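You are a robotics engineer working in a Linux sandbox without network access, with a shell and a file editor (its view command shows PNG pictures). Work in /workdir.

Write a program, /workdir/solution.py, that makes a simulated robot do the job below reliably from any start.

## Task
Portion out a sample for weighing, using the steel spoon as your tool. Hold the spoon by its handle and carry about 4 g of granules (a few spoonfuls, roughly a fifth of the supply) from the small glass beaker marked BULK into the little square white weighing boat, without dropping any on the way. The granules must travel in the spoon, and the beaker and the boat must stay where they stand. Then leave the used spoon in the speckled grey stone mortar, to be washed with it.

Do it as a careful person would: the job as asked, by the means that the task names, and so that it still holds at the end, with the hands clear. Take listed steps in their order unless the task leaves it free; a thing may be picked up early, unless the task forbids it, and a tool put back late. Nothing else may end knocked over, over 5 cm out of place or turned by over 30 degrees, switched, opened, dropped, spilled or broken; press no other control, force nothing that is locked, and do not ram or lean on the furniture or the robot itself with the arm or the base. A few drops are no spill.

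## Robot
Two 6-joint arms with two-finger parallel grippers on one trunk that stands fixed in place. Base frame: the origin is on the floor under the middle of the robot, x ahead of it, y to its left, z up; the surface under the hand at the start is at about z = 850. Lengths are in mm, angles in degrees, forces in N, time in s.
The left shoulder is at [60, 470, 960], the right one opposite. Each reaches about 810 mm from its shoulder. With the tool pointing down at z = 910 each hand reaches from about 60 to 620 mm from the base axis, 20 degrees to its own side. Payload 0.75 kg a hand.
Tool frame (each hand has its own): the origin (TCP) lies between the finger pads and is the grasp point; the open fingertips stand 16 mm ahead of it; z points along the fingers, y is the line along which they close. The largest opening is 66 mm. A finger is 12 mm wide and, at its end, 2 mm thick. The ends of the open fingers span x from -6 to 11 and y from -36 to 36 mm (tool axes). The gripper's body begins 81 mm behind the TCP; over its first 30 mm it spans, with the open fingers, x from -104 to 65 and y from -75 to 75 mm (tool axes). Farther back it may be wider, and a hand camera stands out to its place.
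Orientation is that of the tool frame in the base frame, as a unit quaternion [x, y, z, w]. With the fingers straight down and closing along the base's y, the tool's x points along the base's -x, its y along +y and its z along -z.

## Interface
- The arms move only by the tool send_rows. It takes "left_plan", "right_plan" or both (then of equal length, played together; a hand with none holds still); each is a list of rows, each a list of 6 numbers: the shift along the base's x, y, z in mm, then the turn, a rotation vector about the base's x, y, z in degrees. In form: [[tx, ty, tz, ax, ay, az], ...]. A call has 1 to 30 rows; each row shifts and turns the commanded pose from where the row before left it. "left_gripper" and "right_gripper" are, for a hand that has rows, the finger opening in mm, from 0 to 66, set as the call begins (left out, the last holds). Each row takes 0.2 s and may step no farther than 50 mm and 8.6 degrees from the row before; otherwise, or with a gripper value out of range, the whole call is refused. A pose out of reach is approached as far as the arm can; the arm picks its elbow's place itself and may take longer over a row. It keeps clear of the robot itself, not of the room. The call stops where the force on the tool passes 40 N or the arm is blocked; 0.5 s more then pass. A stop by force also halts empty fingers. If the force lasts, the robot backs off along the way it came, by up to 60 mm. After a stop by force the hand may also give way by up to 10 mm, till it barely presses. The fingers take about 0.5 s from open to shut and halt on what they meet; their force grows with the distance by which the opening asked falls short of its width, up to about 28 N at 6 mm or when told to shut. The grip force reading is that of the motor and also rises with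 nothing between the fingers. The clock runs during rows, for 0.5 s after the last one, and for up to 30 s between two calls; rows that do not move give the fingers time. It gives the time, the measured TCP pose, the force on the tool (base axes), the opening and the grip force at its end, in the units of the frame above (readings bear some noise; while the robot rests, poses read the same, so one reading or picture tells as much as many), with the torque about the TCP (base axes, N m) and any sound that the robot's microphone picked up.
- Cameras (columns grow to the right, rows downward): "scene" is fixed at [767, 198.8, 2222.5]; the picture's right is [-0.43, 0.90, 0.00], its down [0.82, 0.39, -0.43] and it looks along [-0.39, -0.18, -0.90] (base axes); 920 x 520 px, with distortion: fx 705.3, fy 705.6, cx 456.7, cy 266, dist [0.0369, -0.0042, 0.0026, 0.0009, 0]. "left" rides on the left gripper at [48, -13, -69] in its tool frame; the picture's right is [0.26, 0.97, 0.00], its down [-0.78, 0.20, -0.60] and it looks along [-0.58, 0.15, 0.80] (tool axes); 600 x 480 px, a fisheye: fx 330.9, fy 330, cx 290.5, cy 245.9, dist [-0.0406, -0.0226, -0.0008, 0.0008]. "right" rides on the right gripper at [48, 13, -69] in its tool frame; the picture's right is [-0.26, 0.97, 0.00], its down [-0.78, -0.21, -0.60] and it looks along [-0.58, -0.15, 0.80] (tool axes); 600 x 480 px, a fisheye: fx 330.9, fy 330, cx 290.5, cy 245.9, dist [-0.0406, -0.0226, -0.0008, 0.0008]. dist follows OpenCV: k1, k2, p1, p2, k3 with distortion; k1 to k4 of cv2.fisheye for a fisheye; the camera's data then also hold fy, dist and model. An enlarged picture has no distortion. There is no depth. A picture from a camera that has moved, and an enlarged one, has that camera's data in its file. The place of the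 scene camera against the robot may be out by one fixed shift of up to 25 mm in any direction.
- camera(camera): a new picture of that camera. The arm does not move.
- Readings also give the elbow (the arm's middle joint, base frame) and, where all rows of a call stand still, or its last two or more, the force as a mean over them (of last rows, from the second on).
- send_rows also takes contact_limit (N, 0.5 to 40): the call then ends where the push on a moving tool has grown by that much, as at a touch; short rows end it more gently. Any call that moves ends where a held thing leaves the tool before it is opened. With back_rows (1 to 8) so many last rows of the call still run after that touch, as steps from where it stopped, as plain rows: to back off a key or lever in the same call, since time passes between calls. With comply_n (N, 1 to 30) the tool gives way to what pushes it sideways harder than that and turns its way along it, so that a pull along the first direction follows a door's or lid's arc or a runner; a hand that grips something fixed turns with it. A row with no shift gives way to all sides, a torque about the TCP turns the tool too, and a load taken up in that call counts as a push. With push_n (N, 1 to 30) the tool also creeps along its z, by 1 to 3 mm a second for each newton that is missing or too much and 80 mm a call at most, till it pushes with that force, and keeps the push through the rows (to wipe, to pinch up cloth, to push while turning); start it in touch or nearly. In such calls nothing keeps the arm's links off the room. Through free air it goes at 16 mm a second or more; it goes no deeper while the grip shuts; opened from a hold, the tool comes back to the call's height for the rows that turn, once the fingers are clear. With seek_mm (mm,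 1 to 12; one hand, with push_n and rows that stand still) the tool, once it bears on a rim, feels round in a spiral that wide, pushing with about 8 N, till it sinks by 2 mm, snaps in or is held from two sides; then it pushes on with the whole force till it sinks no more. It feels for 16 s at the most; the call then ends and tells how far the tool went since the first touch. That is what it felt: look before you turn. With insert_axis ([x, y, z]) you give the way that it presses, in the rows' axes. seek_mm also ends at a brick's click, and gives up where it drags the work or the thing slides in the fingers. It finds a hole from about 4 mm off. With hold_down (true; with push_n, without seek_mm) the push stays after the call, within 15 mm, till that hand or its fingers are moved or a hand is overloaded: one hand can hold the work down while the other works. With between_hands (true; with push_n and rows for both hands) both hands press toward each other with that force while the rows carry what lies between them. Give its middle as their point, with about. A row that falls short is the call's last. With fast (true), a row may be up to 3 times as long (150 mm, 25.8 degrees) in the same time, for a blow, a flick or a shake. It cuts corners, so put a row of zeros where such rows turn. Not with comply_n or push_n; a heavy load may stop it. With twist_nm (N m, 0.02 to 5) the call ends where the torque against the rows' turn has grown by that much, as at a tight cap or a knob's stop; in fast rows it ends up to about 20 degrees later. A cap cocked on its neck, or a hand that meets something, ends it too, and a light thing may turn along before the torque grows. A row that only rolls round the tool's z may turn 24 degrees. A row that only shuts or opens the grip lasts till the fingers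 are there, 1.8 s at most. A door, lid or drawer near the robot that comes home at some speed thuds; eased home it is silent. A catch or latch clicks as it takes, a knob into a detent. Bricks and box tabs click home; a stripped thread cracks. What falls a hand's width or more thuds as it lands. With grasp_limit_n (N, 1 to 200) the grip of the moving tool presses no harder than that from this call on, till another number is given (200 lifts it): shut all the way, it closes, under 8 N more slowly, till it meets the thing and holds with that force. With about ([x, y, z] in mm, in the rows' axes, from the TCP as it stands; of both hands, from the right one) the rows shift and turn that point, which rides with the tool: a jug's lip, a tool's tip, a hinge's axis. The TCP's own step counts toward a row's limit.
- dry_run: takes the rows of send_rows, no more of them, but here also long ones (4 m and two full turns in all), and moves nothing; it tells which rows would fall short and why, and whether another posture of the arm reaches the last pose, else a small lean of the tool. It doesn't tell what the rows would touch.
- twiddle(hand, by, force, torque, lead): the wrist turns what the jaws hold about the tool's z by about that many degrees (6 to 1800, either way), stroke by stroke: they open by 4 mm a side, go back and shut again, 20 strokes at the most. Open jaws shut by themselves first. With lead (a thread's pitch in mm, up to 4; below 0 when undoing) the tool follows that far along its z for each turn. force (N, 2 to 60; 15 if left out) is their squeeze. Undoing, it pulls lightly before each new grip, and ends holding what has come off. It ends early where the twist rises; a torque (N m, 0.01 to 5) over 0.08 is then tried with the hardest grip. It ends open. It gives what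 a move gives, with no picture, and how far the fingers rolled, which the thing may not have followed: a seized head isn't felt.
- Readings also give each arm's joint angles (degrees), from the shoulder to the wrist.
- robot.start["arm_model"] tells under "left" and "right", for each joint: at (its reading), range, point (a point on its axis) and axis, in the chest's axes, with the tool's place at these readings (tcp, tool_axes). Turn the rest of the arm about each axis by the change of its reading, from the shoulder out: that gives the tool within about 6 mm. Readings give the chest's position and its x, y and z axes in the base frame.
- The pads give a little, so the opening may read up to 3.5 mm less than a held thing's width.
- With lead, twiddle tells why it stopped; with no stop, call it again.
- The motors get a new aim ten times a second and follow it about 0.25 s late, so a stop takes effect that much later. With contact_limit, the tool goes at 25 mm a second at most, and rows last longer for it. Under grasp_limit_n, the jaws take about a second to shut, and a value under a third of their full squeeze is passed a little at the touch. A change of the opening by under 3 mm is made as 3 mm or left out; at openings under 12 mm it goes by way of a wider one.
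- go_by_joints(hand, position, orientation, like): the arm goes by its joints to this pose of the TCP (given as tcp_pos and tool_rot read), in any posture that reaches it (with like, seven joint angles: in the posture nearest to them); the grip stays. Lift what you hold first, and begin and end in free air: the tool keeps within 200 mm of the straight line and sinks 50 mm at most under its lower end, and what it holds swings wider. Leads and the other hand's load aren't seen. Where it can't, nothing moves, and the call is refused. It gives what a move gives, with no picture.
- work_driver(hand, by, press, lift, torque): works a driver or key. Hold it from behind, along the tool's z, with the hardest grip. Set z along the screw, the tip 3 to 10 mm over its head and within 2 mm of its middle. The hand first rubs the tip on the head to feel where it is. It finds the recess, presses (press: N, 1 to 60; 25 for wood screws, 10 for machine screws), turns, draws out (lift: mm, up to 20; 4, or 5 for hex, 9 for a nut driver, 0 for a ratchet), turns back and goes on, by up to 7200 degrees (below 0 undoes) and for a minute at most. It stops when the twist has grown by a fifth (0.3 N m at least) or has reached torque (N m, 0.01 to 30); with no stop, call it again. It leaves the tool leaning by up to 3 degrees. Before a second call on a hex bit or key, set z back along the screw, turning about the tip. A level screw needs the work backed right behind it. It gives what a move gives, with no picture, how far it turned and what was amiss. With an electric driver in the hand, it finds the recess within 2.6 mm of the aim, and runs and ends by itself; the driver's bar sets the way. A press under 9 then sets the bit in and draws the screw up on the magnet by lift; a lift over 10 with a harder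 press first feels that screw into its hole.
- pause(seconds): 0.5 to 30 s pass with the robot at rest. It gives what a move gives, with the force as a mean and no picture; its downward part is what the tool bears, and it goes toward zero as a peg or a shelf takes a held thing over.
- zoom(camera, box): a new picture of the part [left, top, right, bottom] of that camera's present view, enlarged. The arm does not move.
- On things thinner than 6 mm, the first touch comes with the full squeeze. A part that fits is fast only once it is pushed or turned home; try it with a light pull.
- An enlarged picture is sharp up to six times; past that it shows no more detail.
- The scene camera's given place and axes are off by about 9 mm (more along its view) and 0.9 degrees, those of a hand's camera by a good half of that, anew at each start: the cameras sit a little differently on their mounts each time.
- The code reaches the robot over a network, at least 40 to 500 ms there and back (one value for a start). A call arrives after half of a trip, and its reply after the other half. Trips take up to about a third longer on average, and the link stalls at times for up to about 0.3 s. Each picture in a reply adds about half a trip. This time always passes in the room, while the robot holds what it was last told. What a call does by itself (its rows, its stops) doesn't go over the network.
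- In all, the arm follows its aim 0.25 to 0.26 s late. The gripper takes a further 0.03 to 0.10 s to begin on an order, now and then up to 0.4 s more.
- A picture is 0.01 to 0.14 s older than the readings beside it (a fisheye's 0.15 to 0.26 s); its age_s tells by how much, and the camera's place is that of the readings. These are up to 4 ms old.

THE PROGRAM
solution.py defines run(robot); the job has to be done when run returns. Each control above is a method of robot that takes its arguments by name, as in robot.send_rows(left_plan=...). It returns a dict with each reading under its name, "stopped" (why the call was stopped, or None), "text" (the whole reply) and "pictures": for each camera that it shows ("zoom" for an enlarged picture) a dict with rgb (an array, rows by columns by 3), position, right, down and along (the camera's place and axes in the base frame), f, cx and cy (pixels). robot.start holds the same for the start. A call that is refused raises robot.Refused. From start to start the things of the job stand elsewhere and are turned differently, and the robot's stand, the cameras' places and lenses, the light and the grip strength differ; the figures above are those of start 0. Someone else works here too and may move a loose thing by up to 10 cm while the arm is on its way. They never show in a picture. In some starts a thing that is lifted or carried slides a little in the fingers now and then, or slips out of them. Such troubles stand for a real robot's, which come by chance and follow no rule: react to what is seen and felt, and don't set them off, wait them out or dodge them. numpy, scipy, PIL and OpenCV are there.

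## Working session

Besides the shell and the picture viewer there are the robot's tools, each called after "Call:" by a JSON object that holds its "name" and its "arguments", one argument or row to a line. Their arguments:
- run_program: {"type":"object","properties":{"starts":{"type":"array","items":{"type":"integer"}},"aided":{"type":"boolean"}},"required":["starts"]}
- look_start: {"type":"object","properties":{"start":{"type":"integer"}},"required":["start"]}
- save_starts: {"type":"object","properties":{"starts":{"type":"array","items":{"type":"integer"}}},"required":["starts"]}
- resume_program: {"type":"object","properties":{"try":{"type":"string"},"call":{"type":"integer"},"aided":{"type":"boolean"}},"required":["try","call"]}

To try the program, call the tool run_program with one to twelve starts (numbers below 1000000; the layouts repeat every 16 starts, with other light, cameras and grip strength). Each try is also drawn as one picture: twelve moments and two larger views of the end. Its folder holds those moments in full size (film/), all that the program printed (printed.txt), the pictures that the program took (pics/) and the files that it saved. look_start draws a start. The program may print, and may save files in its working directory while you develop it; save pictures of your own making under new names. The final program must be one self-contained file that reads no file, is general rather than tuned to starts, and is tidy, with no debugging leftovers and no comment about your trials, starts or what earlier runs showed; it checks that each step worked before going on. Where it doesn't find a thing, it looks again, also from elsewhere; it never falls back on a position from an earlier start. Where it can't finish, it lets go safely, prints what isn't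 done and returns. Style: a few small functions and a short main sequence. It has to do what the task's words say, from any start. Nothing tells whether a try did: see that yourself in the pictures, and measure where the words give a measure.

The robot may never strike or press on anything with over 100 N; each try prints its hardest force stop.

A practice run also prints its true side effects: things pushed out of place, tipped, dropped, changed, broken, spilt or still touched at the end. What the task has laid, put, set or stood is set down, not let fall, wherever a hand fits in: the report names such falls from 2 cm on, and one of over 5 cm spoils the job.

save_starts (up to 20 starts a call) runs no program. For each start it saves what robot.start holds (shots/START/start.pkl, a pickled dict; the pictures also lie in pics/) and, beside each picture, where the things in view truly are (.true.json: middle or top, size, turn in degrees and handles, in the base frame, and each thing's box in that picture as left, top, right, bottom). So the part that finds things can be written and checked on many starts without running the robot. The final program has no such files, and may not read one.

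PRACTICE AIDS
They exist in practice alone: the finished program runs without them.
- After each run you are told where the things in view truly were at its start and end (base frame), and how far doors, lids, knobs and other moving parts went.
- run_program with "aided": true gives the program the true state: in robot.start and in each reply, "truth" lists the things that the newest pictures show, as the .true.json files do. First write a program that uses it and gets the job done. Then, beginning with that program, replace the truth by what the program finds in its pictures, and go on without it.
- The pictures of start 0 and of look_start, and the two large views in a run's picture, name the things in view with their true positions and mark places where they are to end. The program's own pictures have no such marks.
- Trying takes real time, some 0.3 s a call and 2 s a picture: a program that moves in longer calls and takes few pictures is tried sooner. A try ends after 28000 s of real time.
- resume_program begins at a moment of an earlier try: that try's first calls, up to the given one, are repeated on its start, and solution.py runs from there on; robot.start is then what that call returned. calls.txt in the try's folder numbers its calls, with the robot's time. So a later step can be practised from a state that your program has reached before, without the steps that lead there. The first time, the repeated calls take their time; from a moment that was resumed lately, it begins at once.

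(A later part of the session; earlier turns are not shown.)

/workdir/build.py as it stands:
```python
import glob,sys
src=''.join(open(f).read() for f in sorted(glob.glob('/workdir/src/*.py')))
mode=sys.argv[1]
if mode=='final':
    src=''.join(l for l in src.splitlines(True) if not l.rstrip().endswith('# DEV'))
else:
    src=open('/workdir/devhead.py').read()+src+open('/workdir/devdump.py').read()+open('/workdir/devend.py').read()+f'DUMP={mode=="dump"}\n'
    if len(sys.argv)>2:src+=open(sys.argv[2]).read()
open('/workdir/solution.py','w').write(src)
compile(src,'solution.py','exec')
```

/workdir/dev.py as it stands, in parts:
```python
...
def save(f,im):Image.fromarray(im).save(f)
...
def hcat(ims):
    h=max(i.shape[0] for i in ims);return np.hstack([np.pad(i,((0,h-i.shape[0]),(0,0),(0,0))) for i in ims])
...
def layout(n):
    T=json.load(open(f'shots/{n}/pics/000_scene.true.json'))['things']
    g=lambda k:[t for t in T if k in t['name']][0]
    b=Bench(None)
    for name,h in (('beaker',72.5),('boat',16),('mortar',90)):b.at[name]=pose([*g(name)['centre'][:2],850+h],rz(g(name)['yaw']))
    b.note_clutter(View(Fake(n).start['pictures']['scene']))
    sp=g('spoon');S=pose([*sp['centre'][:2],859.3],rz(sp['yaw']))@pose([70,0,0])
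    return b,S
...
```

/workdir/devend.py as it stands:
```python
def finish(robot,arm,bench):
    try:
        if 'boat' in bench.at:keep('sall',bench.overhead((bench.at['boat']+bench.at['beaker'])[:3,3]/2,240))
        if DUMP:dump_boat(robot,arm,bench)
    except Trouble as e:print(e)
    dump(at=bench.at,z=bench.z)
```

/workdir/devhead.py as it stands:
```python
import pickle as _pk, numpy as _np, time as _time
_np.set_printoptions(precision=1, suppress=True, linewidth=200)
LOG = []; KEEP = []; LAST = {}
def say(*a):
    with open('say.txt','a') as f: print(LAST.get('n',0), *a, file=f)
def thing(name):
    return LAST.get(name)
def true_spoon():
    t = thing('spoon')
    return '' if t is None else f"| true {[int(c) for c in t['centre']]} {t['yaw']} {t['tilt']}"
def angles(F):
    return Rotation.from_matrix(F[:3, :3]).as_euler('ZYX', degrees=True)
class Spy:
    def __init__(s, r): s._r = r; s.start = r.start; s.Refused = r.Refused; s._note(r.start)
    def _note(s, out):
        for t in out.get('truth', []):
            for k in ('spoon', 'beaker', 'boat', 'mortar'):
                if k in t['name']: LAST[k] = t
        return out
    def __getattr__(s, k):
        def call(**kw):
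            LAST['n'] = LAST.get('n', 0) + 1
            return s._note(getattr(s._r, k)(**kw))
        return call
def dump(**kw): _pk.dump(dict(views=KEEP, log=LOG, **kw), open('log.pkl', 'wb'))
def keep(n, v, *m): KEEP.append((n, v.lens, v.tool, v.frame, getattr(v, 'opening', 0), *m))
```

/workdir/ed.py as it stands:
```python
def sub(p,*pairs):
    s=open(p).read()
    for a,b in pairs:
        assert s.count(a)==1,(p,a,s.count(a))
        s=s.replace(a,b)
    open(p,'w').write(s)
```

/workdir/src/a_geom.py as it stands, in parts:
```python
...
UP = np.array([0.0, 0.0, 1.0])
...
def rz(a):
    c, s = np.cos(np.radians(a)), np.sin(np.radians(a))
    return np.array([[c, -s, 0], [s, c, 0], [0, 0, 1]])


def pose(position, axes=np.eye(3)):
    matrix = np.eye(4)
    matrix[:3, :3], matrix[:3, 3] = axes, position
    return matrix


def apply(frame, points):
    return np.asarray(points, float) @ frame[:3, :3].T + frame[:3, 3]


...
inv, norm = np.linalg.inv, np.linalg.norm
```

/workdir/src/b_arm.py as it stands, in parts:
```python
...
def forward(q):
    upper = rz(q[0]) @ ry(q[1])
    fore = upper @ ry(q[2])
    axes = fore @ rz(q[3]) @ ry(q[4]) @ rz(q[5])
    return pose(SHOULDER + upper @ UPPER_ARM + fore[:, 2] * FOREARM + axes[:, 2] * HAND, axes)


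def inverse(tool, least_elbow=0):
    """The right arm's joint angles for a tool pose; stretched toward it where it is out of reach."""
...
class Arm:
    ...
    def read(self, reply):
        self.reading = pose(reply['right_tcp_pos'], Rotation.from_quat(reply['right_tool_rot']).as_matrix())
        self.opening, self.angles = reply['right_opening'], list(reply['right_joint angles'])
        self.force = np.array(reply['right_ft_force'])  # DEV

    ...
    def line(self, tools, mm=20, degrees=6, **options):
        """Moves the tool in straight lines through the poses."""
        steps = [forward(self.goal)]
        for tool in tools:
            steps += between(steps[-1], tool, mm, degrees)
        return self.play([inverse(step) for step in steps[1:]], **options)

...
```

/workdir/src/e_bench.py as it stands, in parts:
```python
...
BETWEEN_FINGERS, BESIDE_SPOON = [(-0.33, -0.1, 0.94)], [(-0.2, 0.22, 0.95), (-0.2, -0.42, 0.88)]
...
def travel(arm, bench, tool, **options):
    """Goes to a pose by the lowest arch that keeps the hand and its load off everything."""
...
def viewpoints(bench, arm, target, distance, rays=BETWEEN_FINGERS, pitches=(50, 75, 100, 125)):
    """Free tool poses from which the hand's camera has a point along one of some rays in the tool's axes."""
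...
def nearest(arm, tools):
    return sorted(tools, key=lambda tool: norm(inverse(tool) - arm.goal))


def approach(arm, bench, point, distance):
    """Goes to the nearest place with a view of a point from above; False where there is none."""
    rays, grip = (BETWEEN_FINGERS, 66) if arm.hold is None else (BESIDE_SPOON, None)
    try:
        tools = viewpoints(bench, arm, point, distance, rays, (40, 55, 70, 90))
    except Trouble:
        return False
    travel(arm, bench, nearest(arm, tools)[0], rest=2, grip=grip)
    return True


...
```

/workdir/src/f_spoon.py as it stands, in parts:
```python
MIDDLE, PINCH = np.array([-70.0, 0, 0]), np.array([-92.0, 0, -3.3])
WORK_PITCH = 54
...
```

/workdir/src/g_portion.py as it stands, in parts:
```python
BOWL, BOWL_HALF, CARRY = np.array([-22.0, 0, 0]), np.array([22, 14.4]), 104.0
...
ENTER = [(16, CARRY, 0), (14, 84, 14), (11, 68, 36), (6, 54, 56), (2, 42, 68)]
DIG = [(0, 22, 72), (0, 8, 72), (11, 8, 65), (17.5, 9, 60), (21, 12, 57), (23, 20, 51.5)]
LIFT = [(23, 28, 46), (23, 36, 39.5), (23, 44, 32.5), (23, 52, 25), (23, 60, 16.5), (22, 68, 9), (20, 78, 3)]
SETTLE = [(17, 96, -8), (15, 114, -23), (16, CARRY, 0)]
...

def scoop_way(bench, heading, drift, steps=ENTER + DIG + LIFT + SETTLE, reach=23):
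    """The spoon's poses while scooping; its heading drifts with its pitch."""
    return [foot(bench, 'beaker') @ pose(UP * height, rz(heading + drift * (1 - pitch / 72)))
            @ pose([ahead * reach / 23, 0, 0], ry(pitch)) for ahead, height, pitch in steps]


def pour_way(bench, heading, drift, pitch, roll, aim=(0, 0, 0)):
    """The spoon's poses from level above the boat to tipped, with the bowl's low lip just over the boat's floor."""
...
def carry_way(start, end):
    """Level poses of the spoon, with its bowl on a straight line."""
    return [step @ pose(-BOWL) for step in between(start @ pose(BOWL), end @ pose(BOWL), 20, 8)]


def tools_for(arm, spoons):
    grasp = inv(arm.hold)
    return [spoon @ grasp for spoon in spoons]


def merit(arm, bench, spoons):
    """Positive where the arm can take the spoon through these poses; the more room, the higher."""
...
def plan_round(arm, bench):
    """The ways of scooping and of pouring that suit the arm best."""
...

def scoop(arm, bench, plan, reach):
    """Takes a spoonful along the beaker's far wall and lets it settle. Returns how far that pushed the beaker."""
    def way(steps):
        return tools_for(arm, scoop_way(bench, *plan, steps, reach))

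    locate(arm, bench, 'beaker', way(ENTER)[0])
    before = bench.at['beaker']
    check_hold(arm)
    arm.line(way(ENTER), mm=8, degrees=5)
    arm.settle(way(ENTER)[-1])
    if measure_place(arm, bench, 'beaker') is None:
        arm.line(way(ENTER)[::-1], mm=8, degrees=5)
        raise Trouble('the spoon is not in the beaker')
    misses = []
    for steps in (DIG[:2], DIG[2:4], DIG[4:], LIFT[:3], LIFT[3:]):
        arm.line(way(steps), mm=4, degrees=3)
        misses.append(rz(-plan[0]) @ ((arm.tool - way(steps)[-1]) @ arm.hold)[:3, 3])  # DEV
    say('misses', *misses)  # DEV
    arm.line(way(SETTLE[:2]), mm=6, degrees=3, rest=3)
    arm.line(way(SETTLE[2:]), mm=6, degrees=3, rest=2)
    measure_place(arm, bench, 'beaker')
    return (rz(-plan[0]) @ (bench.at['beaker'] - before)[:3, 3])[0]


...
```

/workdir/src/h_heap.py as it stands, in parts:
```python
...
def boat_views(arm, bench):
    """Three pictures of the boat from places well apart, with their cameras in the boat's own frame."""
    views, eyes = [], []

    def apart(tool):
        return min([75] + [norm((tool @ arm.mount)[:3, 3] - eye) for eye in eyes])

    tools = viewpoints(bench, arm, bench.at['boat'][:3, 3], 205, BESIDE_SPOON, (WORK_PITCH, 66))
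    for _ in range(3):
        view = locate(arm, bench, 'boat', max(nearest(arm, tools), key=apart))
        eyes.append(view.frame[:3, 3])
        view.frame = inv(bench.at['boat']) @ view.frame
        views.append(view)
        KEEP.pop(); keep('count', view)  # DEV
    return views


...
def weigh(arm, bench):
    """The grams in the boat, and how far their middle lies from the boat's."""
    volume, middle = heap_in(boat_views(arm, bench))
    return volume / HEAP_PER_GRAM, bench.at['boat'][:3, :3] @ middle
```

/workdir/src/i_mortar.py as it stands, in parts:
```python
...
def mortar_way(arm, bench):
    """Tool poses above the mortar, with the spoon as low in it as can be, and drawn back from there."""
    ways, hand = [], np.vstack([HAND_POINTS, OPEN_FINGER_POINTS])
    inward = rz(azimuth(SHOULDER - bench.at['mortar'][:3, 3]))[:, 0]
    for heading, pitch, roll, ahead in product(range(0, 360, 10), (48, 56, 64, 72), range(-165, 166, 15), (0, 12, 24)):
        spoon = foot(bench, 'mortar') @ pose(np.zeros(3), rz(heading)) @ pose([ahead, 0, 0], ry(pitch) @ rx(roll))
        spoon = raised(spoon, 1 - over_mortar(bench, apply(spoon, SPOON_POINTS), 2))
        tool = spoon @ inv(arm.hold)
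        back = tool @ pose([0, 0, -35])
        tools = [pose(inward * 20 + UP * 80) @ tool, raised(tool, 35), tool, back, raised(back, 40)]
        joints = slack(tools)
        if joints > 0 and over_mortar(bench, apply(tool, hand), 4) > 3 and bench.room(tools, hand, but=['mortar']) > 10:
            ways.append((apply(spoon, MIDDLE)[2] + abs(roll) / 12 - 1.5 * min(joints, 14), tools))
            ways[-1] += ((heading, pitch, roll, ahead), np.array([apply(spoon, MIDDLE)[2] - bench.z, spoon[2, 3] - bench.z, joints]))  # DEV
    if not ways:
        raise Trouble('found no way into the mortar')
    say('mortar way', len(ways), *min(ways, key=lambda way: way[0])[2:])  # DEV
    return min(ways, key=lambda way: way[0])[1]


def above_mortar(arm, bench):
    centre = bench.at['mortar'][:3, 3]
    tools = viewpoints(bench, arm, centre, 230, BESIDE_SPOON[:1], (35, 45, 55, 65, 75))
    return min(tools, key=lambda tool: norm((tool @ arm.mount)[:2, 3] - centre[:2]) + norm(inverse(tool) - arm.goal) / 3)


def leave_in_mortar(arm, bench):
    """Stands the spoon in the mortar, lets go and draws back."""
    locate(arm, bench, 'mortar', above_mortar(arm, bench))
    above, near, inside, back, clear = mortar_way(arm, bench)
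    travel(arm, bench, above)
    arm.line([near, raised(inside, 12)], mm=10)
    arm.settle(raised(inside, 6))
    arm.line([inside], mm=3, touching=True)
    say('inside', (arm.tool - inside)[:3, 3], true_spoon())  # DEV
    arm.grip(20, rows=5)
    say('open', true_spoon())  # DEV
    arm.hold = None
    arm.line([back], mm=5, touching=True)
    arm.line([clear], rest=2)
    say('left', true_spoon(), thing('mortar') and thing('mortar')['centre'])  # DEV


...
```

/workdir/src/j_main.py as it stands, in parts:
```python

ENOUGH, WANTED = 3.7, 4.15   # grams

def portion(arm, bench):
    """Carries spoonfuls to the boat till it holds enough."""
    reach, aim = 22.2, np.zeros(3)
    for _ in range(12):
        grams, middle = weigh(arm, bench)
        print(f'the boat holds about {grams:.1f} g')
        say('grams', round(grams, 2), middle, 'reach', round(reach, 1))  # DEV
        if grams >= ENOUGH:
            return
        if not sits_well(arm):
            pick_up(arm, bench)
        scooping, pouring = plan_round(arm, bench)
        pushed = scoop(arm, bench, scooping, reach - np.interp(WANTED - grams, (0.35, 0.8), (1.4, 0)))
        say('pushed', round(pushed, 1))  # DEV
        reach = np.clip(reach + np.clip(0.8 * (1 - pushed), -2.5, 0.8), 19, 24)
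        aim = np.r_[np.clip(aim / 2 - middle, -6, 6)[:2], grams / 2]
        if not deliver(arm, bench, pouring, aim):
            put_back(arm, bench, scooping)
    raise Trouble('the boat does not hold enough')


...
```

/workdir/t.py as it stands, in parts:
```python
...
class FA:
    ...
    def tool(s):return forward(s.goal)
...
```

Call:
{"name": "resume_program", "arguments": {
  "try": "028_start105",
  "call": 255
}}

```text
start 105: the program ran to its end; ended at 544 s after 4 calls; force stops 0; side effects: scoop is still touched; picture: runs/044_start105/film.png
truly, at the start (base frame, mm): sampling spoon middle [476.0, -339.0, 857.0], turned 146.0 degrees; beaker middle [440.0, -68.0, 886.0], turned -62.0 degrees; weighing boat middle [284.0, -41.0, 858.0], turned 152.0 degrees; mortar middle [325.0, 215.0, 895.0], turned -122.0 degrees; granulate jar cap middle [548.0, -450.0, 927.0], turned -96.0 degrees; granulate jar middle [548.0, -450.0, 891.0], turned -96.0 degrees
truly, at the end (base frame, mm): sampling spoon middle [459.0, -100.0, 929.0], turned 130.0 degrees; beaker middle [436.0, -68.0, 886.0], turned -69.0 degrees; weighing boat middle [284.0, -41.0, 858.0], turned 152.0 degrees; mortar middle [325.0, 215.0, 895.0], turned -122.0 degrees; test sieve middle [728.0, -60.0, 867.0], turned -90.0 degrees; test sieve middle [728.0, -190.0, 867.0], turned -90.0 degrees; bench towel middle [371.0, 748.0, 851.0], its own corners [[250.0, 899.0, 852.0], [258.0, 601.0, 852.0], [482.0, 602.0, 851.0], [473.0, 899.0, 851.0]], 100% lying open; granulate jar cap middle [548.0, -450.0, 927.0], turned -96.0 degrees; granulate jar middle [548.0, -450.0, 891.0], turned -96.0 degrees; funnel middle [728.0, 110.0, 912.0], turned -90.0 degrees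; blister pouch middle [578.0, 570.0, 854.0], turned -96.0 degrees; blister pouch middle [578.0, 680.0, 854.0], turned -91.0 degrees; blister pouch middle [578.0, 790.0, 854.0], turned -86.0 degrees
[25.1, 20.6, 4.4] 5.8
```

Call:
{"name": "resume_program", "arguments": {
  "try": "028_start105",
  "call": 256
}}

```text
start 105: the program ran to its end; ended at 547 s after 4 calls; force stops 0; side effects: scoop is still touched; picture: runs/045_start105/film.png
truly, at the start (base frame, mm): sampling spoon middle [476.0, -339.0, 857.0], turned 146.0 degrees; beaker middle [440.0, -68.0, 886.0], turned -62.0 degrees; weighing boat middle [284.0, -41.0, 858.0], turned 152.0 degrees; mortar middle [325.0, 215.0, 895.0], turned -122.0 degrees; granulate jar cap middle [548.0, -450.0, 927.0], turned -96.0 degrees; granulate jar middle [548.0, -450.0, 891.0], turned -96.0 degrees
truly, at the end (base frame, mm): sampling spoon middle [462.0, -113.0, 928.0], turned 121.0 degrees; beaker middle [436.0, -68.0, 886.0], turned -68.0 degrees; weighing boat middle [284.0, -41.0, 858.0], turned 152.0 degrees; mortar middle [325.0, 215.0, 895.0], turned -122.0 degrees; test sieve middle [728.0, -190.0, 867.0], turned -90.0 degrees; test sieve middle [728.0, -60.0, 867.0], turned -90.0 degrees; test sieve middle [728.0, -320.0, 867.0], turned -90.0 degrees; granulate jar cap middle [548.0, -450.0, 927.0], turned -96.0 degrees; granulate jar middle [548.0, -450.0, 891.0], turned -96.0 degrees; bench towel middle [371.0, 748.0, 851.0], its own corners [[250.0, 899.0, 852.0], [258.0, 601.0, 852.0], [482.0, 602.0, 851.0], [473.0, 899.0, 851.0]], 100% lying open; funnel middle [728.0, 110.0, 912.0], turned -90.0 degrees; blister pouch middle [578.0, 570.0, 854.0],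 turned -96.0 degrees; blister pouch middle [578.0, 680.0, 854.0], turned -91.0 degrees; blister pouch middle [578.0, 790.0, 854.0], turned -86.0 degrees
[25.0, 12.2, 0.4] 5.8
```

```bash
cd /workdir && python -c "
exec(open('dev.py').read())
save('v/b.png',hcat([np.array(Image.open(f'runs/{r}_start105/x.png')) for r in ('043','044','045')]))"
```

```text
(no output)
```

View /workdir/v/b.png

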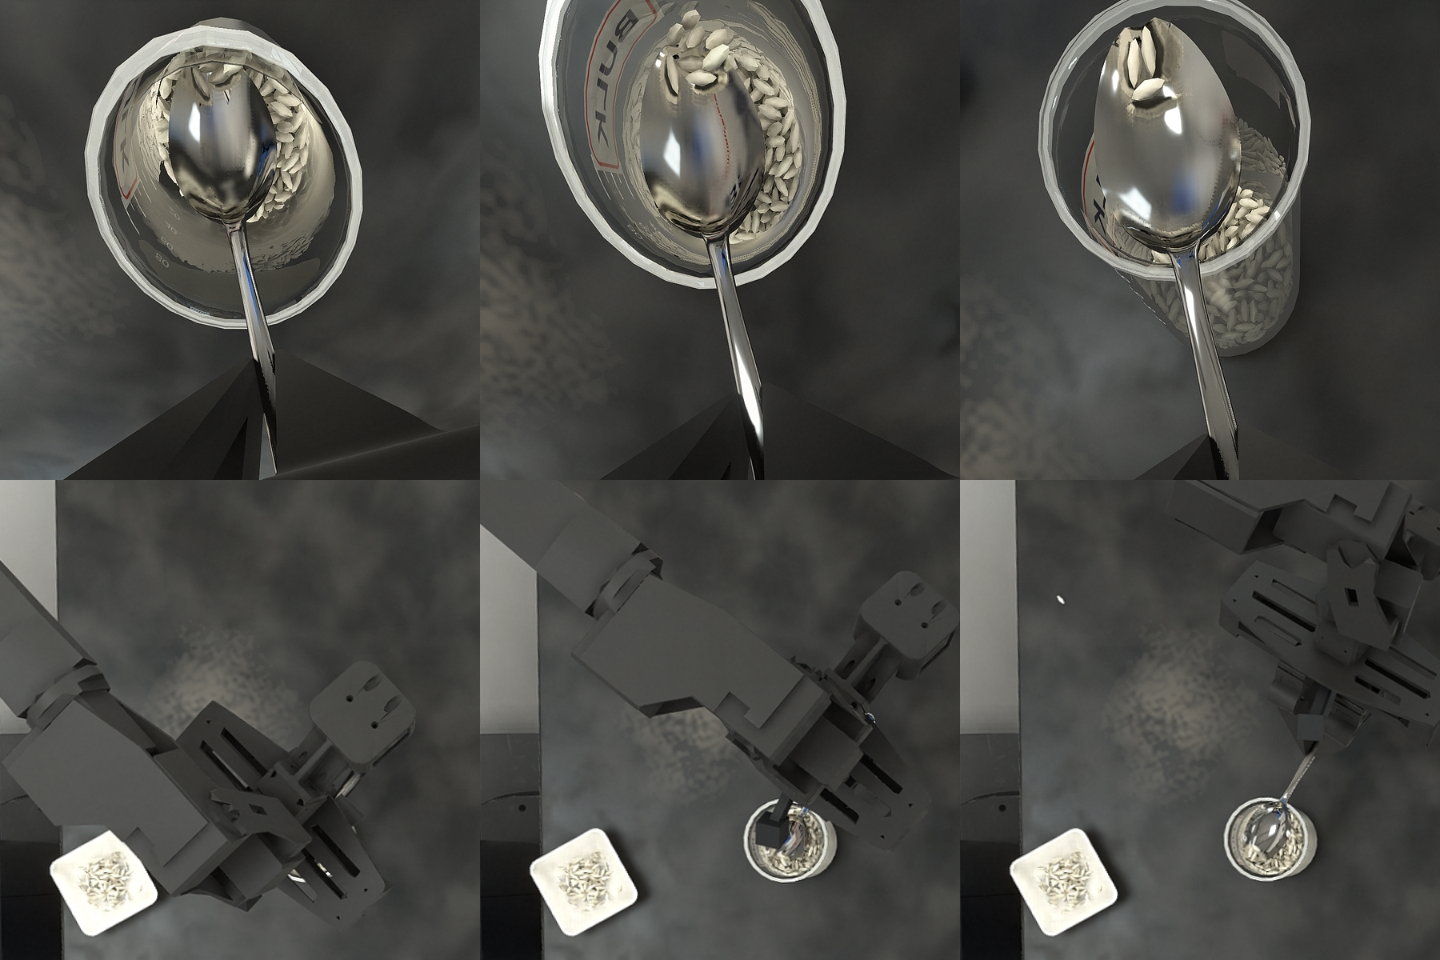

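```bash
cd /workdir && cat > yl.py <<'E'
import glob,re,sys,numpy as np
np.set_printoptions(precision=2,suppress=True,linewidth=170)
rows=[]
for p in sys.argv[1:]:
  for r in sorted(glob.glob(f'runs/{p}_*')):
    last=None;k=0;cur=None
    for l in open(r+'/say.txt'):
        w=l.split()
        if len(w)<2:continue
        if w[1]=='misses':m=[float(x) for x in re.findall(r'-?\d+\.\d*',l)];cur=m
        if w[1]=='pushed':pu=float(w[2])
        if w[1]=='grams':
            g=float(w[2])
            if cur is not None and last is not None:rows.append([int(r.split('start')[1]),k,g-last,pu,reach]+cur);k+=1
            last=g;reach=float(w[-1]);cur=None
R=np.array(rows);print(len(R))
for k in range(8):
    s=R[R[:,1]==k]
    if len(s):print(k,len(s),'yield',np.percentile(s[:,2],[0,10,50,90,100]),'push',np.percentile(s[:,3],[0,10,50,90,100]),'reach',s[:,4].mean().round(1))
print('miss mean',R[:,5:].mean(0));print('miss sd',R[:,5:].std(0))
s=R[R[:,1]>0];X=np.c_[np.ones(len(s)),s[:,1],s[:,3:]];b=np.linalg.lstsq(X,s[:,2],rcond=None)[0];print(b, (s[:,2]-X@b).std(), s[:,2].std())
for lo,hi in ((-9,0),(0,.7),(.7,1.5),(1.5,2.5),(2.5,9)):
    t=s[(s[:,3]>lo)&(s[:,3]<=hi)];print(lo,hi,len(t),t[:,2].mean().round(2),t[:,2].std().round(2))
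E
python yl.py 027 028 029 030 031
```

```text
126
0 28 yield [0.94 1.06 1.46 1.95 2.45] push [-3.5  -0.48  1.75  3.5   4.6 ] reach 22.5
1 28 yield [0.53 0.74 0.99 1.35 1.53] push [-0.3  -0.13  1.15  2.55  4.6 ] reach 22.1
2 28 yield [0.14 0.39 0.78 1.01 1.23] push [-1.   -0.29  0.75  2.09  3.1 ] reach 22.1
3 22 yield [0.17 0.47 0.79 0.96 1.06] push [-1.3  -0.77  1.05  2.49  3.3 ] reach 22.4
4 8 yield [0.07 0.1  0.36 0.57 0.72] push [-2.1  -2.03 -0.55  0.81  2.7 ] reach 22.5
5 6 yield [0.08 0.15 0.27 0.36 0.42] push [-1.5  -1.35 -0.25  0.65  0.7 ] reach 23.3
6 3 yield [0.03 0.06 0.16 0.3  0.33] push [-1.3  -1.08 -0.2   2.28  2.9 ] reach 23.7
7 2 yield [-0.06 -0.03  0.08  0.18  0.21] push [-1.1  -0.99 -0.55 -0.11  0.  ] reach 23.3
miss mean [ 0.65  0.28  0.23 -0.33  0.02  0.21  0.1   0.09 -0.21 -0.11 -0.19  0.18 -0.51  0.14 -0.43]
miss sd [0.89 1.13 1.28 0.98 0.92 1.19 0.7  0.67 0.97 0.61 0.91 1.06 1.09 1.29 1.41]
[ 2.17 -0.14  0.01 -0.05  0.    0.05 -0.03  0.07  0.01 -0.07 -0.03 -0.01  0.01 -0.03 -0.07 -0.08  0.04  0.01  0.01] 0.2361014667287546 0.34912671442309456
-9 0 30 0.5 0.37
0 0.7 19 0.8 0.23
0.7 1.5 22 0.86 0.28
1.5 2.5 18 0.83 0.28
2.5 9 9 0.78 0.4
```

```bash
cd /workdir && cp -r src /tmp/src_before_level && python - <<'E'
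from ed import sub
sub('src/h_heap.py',
("""    tools = viewpoints(bench, arm, bench.at['boat'][:3, 3], 205, BESIDE_SPOON, (WORK_PITCH, 66))
""","""    tools = viewpoints(bench, arm, bench.at['boat'][:3, 3], 205, BESIDE_SPOON, (44, WORK_PITCH, 66))
    tools = without_swing(arm, tools)
"""))
sub('src/e_bench.py',
("""def approach(""","""def without_swing(arm, tools):
    \"\"\"The poses that the wrist reaches without rolling far round, which would tip the spoon; all if there are none.\"\"\"
    return [tool for tool in tools if abs(inverse(tool)[5] - arm.goal[5]) < 120] or tools


def approach("""))
sub('src/i_mortar.py',
("""    tools = viewpoints(bench, arm, centre, 230, BESIDE_SPOON[:1], (35, 45, 55, 65, 75))
""","""    tools = without_swing(arm, viewpoints(bench, arm, centre, 230, BESIDE_SPOON[:1], (35, 45, 55, 65, 75)))
"""))
E
cat > t2.py <<'E'
exec(open('t.py').read().split("if __name__")[0])
for n in range(16):
    b,S=layout(n);a=FA();say=lambda *a:0
    sc,po=plan_round(a,b);a.goal=inverse(tools_for(a,pour_way(b,*po))[0])
    tools = without_swing(a,viewpoints(b, a, b.at['boat'][:3, 3], 205, BESIDE_SPOON, (44,WORK_PITCH, 66)));eyes=[];ap=[]
    apart=lambda tool:min([75] + [norm((tool @ a.mount)[:3, 3] - eye) for eye in eyes])
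    for i in range(3):
        t=max(nearest(a, tools), key=apart);ap.append((int(apart(t)),int(angles(t@a.hold)[1]),int(inverse(t)[2])));travel(a,b,t);eyes.append((a.tool@a.mount)[:3,3])
    g=a.goal;travel(a,b,tools_for(a,scoop_way(b,*sc))[0]);a.goal=g
    travel(a,b,above_mortar(a,b));S0=a.tool@a.hold;M=[];say=lambda *a:M.append(a);w=mortar_way(a,b);dq=inverse(w[0])-a.goal
    print(n,len(tools),ap,a.log,(apply(S0,BOWL)-b.at['mortar'][:3,3]).round(),M[0][2:],dq.round())
E
python t2.py
```

```text
0 21 [(75, 0, 112), (75, 0, 85), (64, 12, 59)] [(0, 4), (0, 8), (11, 10), (11, 12), (15, 19)] [-63. -12. 113.] ((120, 56, -75, 24), array([80.73, 22.7 , 19.85])) [  8.   6.   3. -49. -23. -65.]
1 20 [(75, 0, 85), (75, 11, 63), (75, 11, 97)] [(0, 5), (11, 11), (12, 9), (14, 17), (11, 9)] [-63. -32. 109.] ((120, 64, -90, 0), array([85.28, 22.37, 18.74])) [  7.  12. -14. -59.  -7. -72.]
2 26 [(75, 0, 83), (75, -9, 86), (75, 12, 91)] [(0, 4), (9, 7), (11, 15), (13, 18), (11, 7)] [-63. -32. 109.] ((120, 64, -90, 0), array([85.28, 22.37, 17.46])) [  6.  14. -17. -57.  -1. -75.]
3 23 [(75, 0, 73), (75, -9, 76), (75, 12, 81)] [(0, 4), (9, 7), (11, 14), (14, 18), (18, 8)] [-74. -32. 102.] ((30, 48, 105, 0), array([92.79, 40.77, 11.91])) [  -4.   11.  -13.   45.   -2. -269.]
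4 17 [(75, -9, 56), (75, 0, 73), (75, 12, 67)] [(10, 5), (9, 6), (12, 13), (15, 20), (18, 8)] [-80. -12. 102.] ((30, 64, 105, 0), array([85.28, 22.37, 12.67])) [-16.  12. -19.  75.   4.  63.]
5 37 [(75, 0, 123), (75, 11, 98), (75, 12, 53)] [(0, 5), (11, 8), (13, 11), (12, 12), (18, 22)] [-64.   5. 113.] ((120, 56, -75, 24), array([80.73, 22.7 , 18.38])) [  2.   5.   4. -34. -23. -89.]
6 22 [(75, 0, 101), (75, 11, 70), (75, 12, 108)] [(0, 4), (12, 9), (14, 12), (14, 18), (11, 10)] [-64.   5. 113.] ((110, 56, -60, 24), array([80.59, 22.55, 16.83])) [  6.  18. -21. -44.  11. -66.]
7 31 [(75, 0, 106), (75, 0, 70), (75, 11, 116)] [(0, 5), (0, 10), (13, 16), (14, 18), (11, 14)] [-63.   8. 113.] ((310, 56, 30, 24), array([80.03, 22.  , 15.53])) [   1.   15.  -17.   -9.   -3. -196.]
8 20 [(75, 0, 98), (75, -9, 106), (75, 11, 62)] [(0, 4), (9, 8), (11, 11), (12, 13), (11, 6)] [-63. -32. 109.] ((70, 64, 150, 0), array([84.66, 21.75, 12.97])) [  -6.    6.    8.   64.  -20. -255.]
9 33 [(75, 0, 110), (75, -9, 98), (75, 11, 68)] [(0, 4), (9, 6), (11, 9), (12, 6), (12, 7)] [-53. -47. 109.] ((130, 56, -75, 24), array([80.73, 22.7 , 14.47])) [ 14.  11. -14. -60. -17. -50.]
10 18 [(75, 0, 90), (75, 11, 93), (62, 11, 59)] [(0, 5), (11, 5), (12, 9), (11, 11), (11, 11)] [-69. -14. 109.] ((90, 64, -120, 0), array([85.13, 22.21, 11.15])) [  5.   6.   3. -65. -23. -81.]
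11 34 [(75, 0, 95), (75, -9, 76), (75, 11, 53)] [(0, 5), (9, 6), (11, 7), (11, 12), (11, 11)] [-63. -32. 109.] ((120, 56, -75, 24), array([80.73, 22.7 , 14.27])) [ 12.  12. -16. -55. -15. -57.]
12 23 [(75, 0, 90), (75, -9, 73), (75, 12, 99)] [(0, 4), (10, 6), (12, 16), (16, 20), (11, 13)] [-59.  24. 113.] ((130, 56, -45, 24), array([80.35, 22.32, 14.22])) [  2.   7.  -1. -29. -11. -84.]
13 24 [(75, 0, 77), (75, 0, 68), (75, 11, 96)] [(0, 5), (1, 8), (11, 10), (15, 19), (11, 9)] [-63. -32. 109.] ((120, 64, -90, 0), array([85.28, 22.37, 17.95])) [  7.  12. -14. -58.  -8. -73.]
14 29 [(75, 0, 94), (75, -9, 77), (75, 12, 100)] [(0, 4), (10, 6), (12, 17), (12, 16), (12, 11)] [-63.   8. 113.] ((130, 56, -45, 24), array([80.35, 22.32, 21.72])) [  6.  11.  -7. -37.  -3. -64.]
15 14 [(75, -9, 45), (75, 0, 65), (70, 12, 63)] [(9, 4), (9, 6), (11, 13), (13, 17), (11, 5)] [-63. -12. 113.] ((110, 56, -75, 24), array([80.73, 22.7 , 15.07])) [ 11.   9.  -3. -57. -14. -53.]
```

```bash
cd /workdir && python - <<'E'
from ed import sub
sub('src/h_heap.py',
("""    tools = viewpoints(bench, arm, bench.at['boat'][:3, 3], 205, BESIDE_SPOON, (44, WORK_PITCH, 66))
    tools = without_swing(arm, tools)
""","""    tools = without_swing(arm, viewpoints(bench, arm, bench.at['boat'][:3, 3], 205, BESIDE_SPOON, (WORK_PITCH, 66)))
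"""))
sub('src/i_mortar.py',
("""            ways.append((apply(spoon, MIDDLE)[2] + abs(roll) / 12 - 1.5 * min(joints, 14), tools))
""","""            swing = abs(inverse(tool)[5] - arm.goal[5])
            ways.append((apply(spoon, MIDDLE)[2] + abs(roll) / 12 + swing / 20 - 1.5 * min(joints, 14), tools))
"""),
("""def leave_in_mortar(""","""def tip_over_mortar(arm, bench, tool):
    \"\"\"Goes to a pose above the mortar; where the arm allows, it tips the spoon only once the bowl is over it.\"\"\"
    start, end = forward(arm.goal) @ arm.hold, tool @ arm.hold
    over = pose(np.r_[(apply(end, BOWL) - apply(start, BOWL))[:2], -25]) @ start
    way = carry_way(start, over) + carry_way(over, end)
    say('tip over', merit(arm, bench, way))  # DEV
    if merit(arm, bench, way) > 0:
        arm.line(tools_for(arm, way), mm=15, degrees=5)
    else:
        travel(arm, bench, tool)


def leave_in_mortar("""),
("""    travel(arm, bench, above)
""","""    tip_over_mortar(arm, bench, above)
"""))
sub('src/g_portion.py',
('"""Level poses of the spoon, with its bowl on a straight line."""','"""Poses of the spoon from one to another, with its bowl on a straight line."""'))
E
sed -i 's/(44,WORK_PITCH, 66)/(WORK_PITCH, 66)/; s/;dq=inverse(w\[0\])-a.goal/;dq=inverse(w[0])-a.goal;tip_over_mortar(a,b,w[0])/; s/,dq.round())/,dq.round()[5],M[1][1].round(1))/; s/a.log,(apply(S0,BOWL)-b.at\[.mortar.\]\[:3,3\]).round(),/[l[0] for l in a.log],/' t2.py; python t2.py
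```

```text
0 19 [(75, 0, 112), (75, 0, 85), (64, 12, 59)] [0, 0, 11, 11, 15, 81] ((120, 56, -75, 24), array([80.73, 22.7 , 19.85])) -65.0 -3.4
1 16 [(75, 0, 85), (75, 11, 63), (75, 11, 97)] [0, 11, 12, 14, 11, 90] ((120, 64, -90, 0), array([85.28, 22.37, 18.74])) -72.0 11.6
2 18 [(75, 0, 83), (75, 0, 76), (75, 12, 91)] [0, 1, 11, 13, 11, 90] ((120, 64, -90, 0), array([85.28, 22.37, 17.46])) -75.0 11.8
3 16 [(75, 0, 73), (75, 0, 64), (75, 12, 81)] [0, 1, 11, 14, 18, 115] ((60, 64, -165, 0), array([84.42, 21.5 ,  9.04])) -63.0 9.8
4 11 [(75, 11, 59), (75, 0, 64), (62, 0, 54)] [11, 11, 2, 0, 18, 102] ((40, 64, 120, 0), array([85.15, 22.23, 13.18])) 53.0 14.4
5 31 [(75, 0, 123), (75, 11, 98), (75, 12, 53)] [0, 11, 13, 12, 18, 81] ((120, 56, -75, 24), array([80.73, 22.7 , 18.38])) -89.0 6.1
6 18 [(75, 0, 101), (75, 11, 70), (75, 12, 108)] [0, 12, 14, 14, 11, 73] ((110, 56, -60, 24), array([80.59, 22.55, 16.83])) -66.0 3.9
7 25 [(75, 0, 106), (75, 0, 70), (75, 11, 116)] [0, 0, 13, 14, 11, 66] ((120, 56, -45, 24), array([80.35, 22.32, 15.65])) -55.0 8.8
8 15 [(75, 0, 98), (75, 0, 94), (75, 11, 43)] [0, 1, 11, 11, 11, 112] ((70, 64, -150, 0), array([84.7 , 21.79, 12.61])) -48.0 -16.8
9 24 [(75, 0, 110), (75, 0, 92), (75, 11, 52)] [0, 0, 11, 11, 11, 81] ((130, 56, -75, 24), array([80.73, 22.7 , 14.47])) -50.0 -16.8
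10 12 [(75, 0, 90), (75, 11, 93), (62, 11, 59)] [0, 11, 12, 11, 11, 102] ((90, 64, -120, 0), array([85.13, 22.21, 11.15])) -81.0 -16.8
11 29 [(75, 0, 95), (75, 0, 89), (75, 11, 53)] [0, 0, 11, 11, 11, 81] ((120, 56, -75, 24), array([80.73, 22.7 , 14.27])) -57.0 -16.8
12 18 [(75, 0, 90), (75, 0, 84), (75, 12, 99)] [0, 0, 11, 16, 11, 66] ((130, 56, -45, 24), array([80.35, 22.32, 14.22])) -84.0 5.4
13 21 [(75, 0, 77), (75, 0, 68), (75, 11, 96)] [0, 1, 11, 15, 11, 90] ((120, 64, -90, 0), array([85.28, 22.37, 17.95])) -73.0 8.5
14 21 [(75, 0, 94), (75, 0, 87), (75, 12, 100)] [0, 0, 11, 12, 12, 66] ((130, 56, -45, 24), array([80.35, 22.32, 21.72])) -64.0 10.1
15 9 [(75, 11, 49), (75, 0, 56), (41, 0, 65)] [11, 11, 1, 0, 2, 81] ((110, 56, -75, 24), array([80.73, 22.7 , 15.07])) -53.0 -16.8
```

```bash
cd /workdir && cat > t3.py <<'E'
exec(open('t.py').read().split("if __name__")[0])
for n in range(16):
    b,S=layout(n);a=FA();say=lambda *a:0
    sc,po=plan_round(a,b);a.goal=inverse(tools_for(a,pour_way(b,*po))[0])
    travel(a,b,above_mortar(a,b));S0=a.tool@a.hold;w=mortar_way(a,b);E=w[0]@a.hold;c=b.at['mortar'][:3,3]
    def rad(way):
        r=[norm((s[:3,3]-c)[:2]) for s in way if s[2,2]<np.cos(np.radians(35))];return int(max(r))
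    direct=carry_way(S0,E);P=[]
    a.play=lambda path,**k:P.extend(path);travel(a,b,w[0])
    print(n,'start',int(norm((S0[:3,3]-c)[:2])),'direct',rad(direct),round(merit(a,b,direct)),'joint',rad([forward(q)@a.hold for q in P]))
E
python t3.py
```

```text
0 start 63 direct 50 6 joint 52
1 start 63 direct 49 3 joint 57
2 start 63 direct 49 4 joint 60
3 start 69 direct 60 3 joint 67
4 start 69 direct 39 16 joint 27
5 start 63 direct 52 9 joint 63
6 start 63 direct 41 10 joint 47
7 start 69 direct 46 12 joint 50
8 start 63 direct 54 -5 joint 51
9 start 63 direct 50 7 joint 56
10 start 63 direct 52 -4 joint 54
11 start 63 direct 51 9 joint 62
12 start 69 direct 53 -2 joint 60
13 start 63 direct 49 -2 joint 55
14 start 69 direct 45 8 joint 49
15 start 63 direct 47 0 joint 51
```

```bash
cd /workdir && cat > t3.py <<'E'
exec(open('t.py').read().split("if __name__")[0])
for n in range(16):
    b,S=layout(n);a=FA();say=lambda *a:0
    sc,po=plan_round(a,b);a.goal=inverse(tools_for(a,pour_way(b,*po))[0])
    travel(a,b,above_mortar(a,b));S0=a.tool@a.hold;w=mortar_way(a,b);E=w[0]@a.hold;c=b.at['mortar'][:3,3]
    def rad(way):
        r=[norm((s[:3,3]-c)[:2]) for s in way if s[2,2]<np.cos(np.radians(35))];return int(max(r))
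    out=[]
    for part in (1,.8,.6,.4):
        over=pose(part*(apply(E,BOWL)-apply(S0,BOWL)))@S0;way=carry_way(S0,over)+carry_way(over,E);out.append((rad(way),round(merit(a,b,way))))
    print(n,out)
E
python t3.py
```

```text
0 [(24, 10), (29, 10), (34, 9), (39, 8)]
1 [(20, -1), (23, 0), (30, 1), (36, 2)]
2 [(20, 2), (23, 3), (29, 3), (36, 4)]
3 [(24, -17), (30, -10), (37, -5), (45, -1)]
4 [(19, 8), (19, 10), (19, 13), (23, 16)]
5 [(25, 6), (29, 6), (35, 6), (41, 6)]
6 [(24, 10), (27, 10), (30, 10), (34, 10)]
7 [(23, 16), (27, 15), (32, 15), (36, 14)]
8 [(20, 2), (25, 1), (32, 0), (39, -1)]
9 [(28, -2), (31, 1), (35, 3), (40, 5)]
10 [(20, 3), (21, 2), (28, 1), (36, 0)]
11 [(28, 3), (32, 5), (36, 6), (41, 8)]
12 [(27, 10), (32, 8), (37, 6), (42, 4)]
13 [(20, -9), (23, -6), (30, -4), (36, -3)]
14 [(26, 13), (29, 12), (33, 12), (37, 11)]
15 [(22, 5), (27, 4), (31, 3), (36, 2)]
```

```bash
cd /workdir && python - <<'E'
from ed import sub
sub('src/i_mortar.py',
("""    over = pose(np.r_[(apply(end, BOWL) - apply(start, BOWL))[:2], -25]) @ start
""","""    over = pose(0.6 * (apply(end, BOWL) - apply(start, BOWL))) @ start
"""),("    if merit(arm, bench, way) > 0:","    if merit(arm, bench, way) > 1:"))
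sub('src/g_portion.py',
("(21, 12, 57), (23, 20, 51.5)]","(21, 12, 57), (23, 20, 52)]"),
("LIFT = [(23, 28, 46), (23, 36, 39.5), (23, 44, 32.5), (23, 52, 25), (23, 60, 16.5), (22, 68, 9), (20, 78, 3)]",
 "LIFT = [(23, 28, 46.5), (23, 36, 40.5), (23, 44, 34), (23, 52, 26.5), (23, 60, 18), (22, 68, 10.5), (20, 78, 3)]"),
("steps=ENTER + DIG + LIFT + SETTLE, reach=23):","steps=ENTER + DIG + LIFT + SETTLE, reach=23, lowest=0):"),
("pose(UP * height, rz(heading","pose(UP * max(height, lowest), rz(heading"),
("def scoop(arm, bench, plan, reach):","def scoop(arm, bench, plan, reach, lowest):"),
("scoop_way(bench, *plan, steps, reach))","scoop_way(bench, *plan, steps, reach, lowest))"))
sub('src/j_main.py',
("ENOUGH, WANTED = 3.7, 4.15   # grams","ENOUGH = 3.7   # grams"),
("""    reach, aim = 22.2, np.zeros(3)
    for _ in range(12):
        grams, middle = weigh(arm, bench)
""","""    reach, aim, grams = 22.2, np.zeros(3), 0
    for _ in range(12):
        before, (grams, middle) = grams, weigh(arm, bench)
"""),
("""        pushed = scoop(arm, bench, scooping, reach - np.interp(WANTED - grams, (0.35, 0.8), (1.4, 0)))
        say('pushed', round(pushed, 1))  # DEV
""","""        expected = grams + min(grams - before, 1)
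        pushed = scoop(arm, bench, scooping, reach, lowest=np.interp(expected, (4.2, 4.6), (8, 11)))
        say('pushed', round(pushed, 1), 'expected', round(expected, 2))  # DEV
"""))
E
python build.py dev
```

```text
(no output)
```

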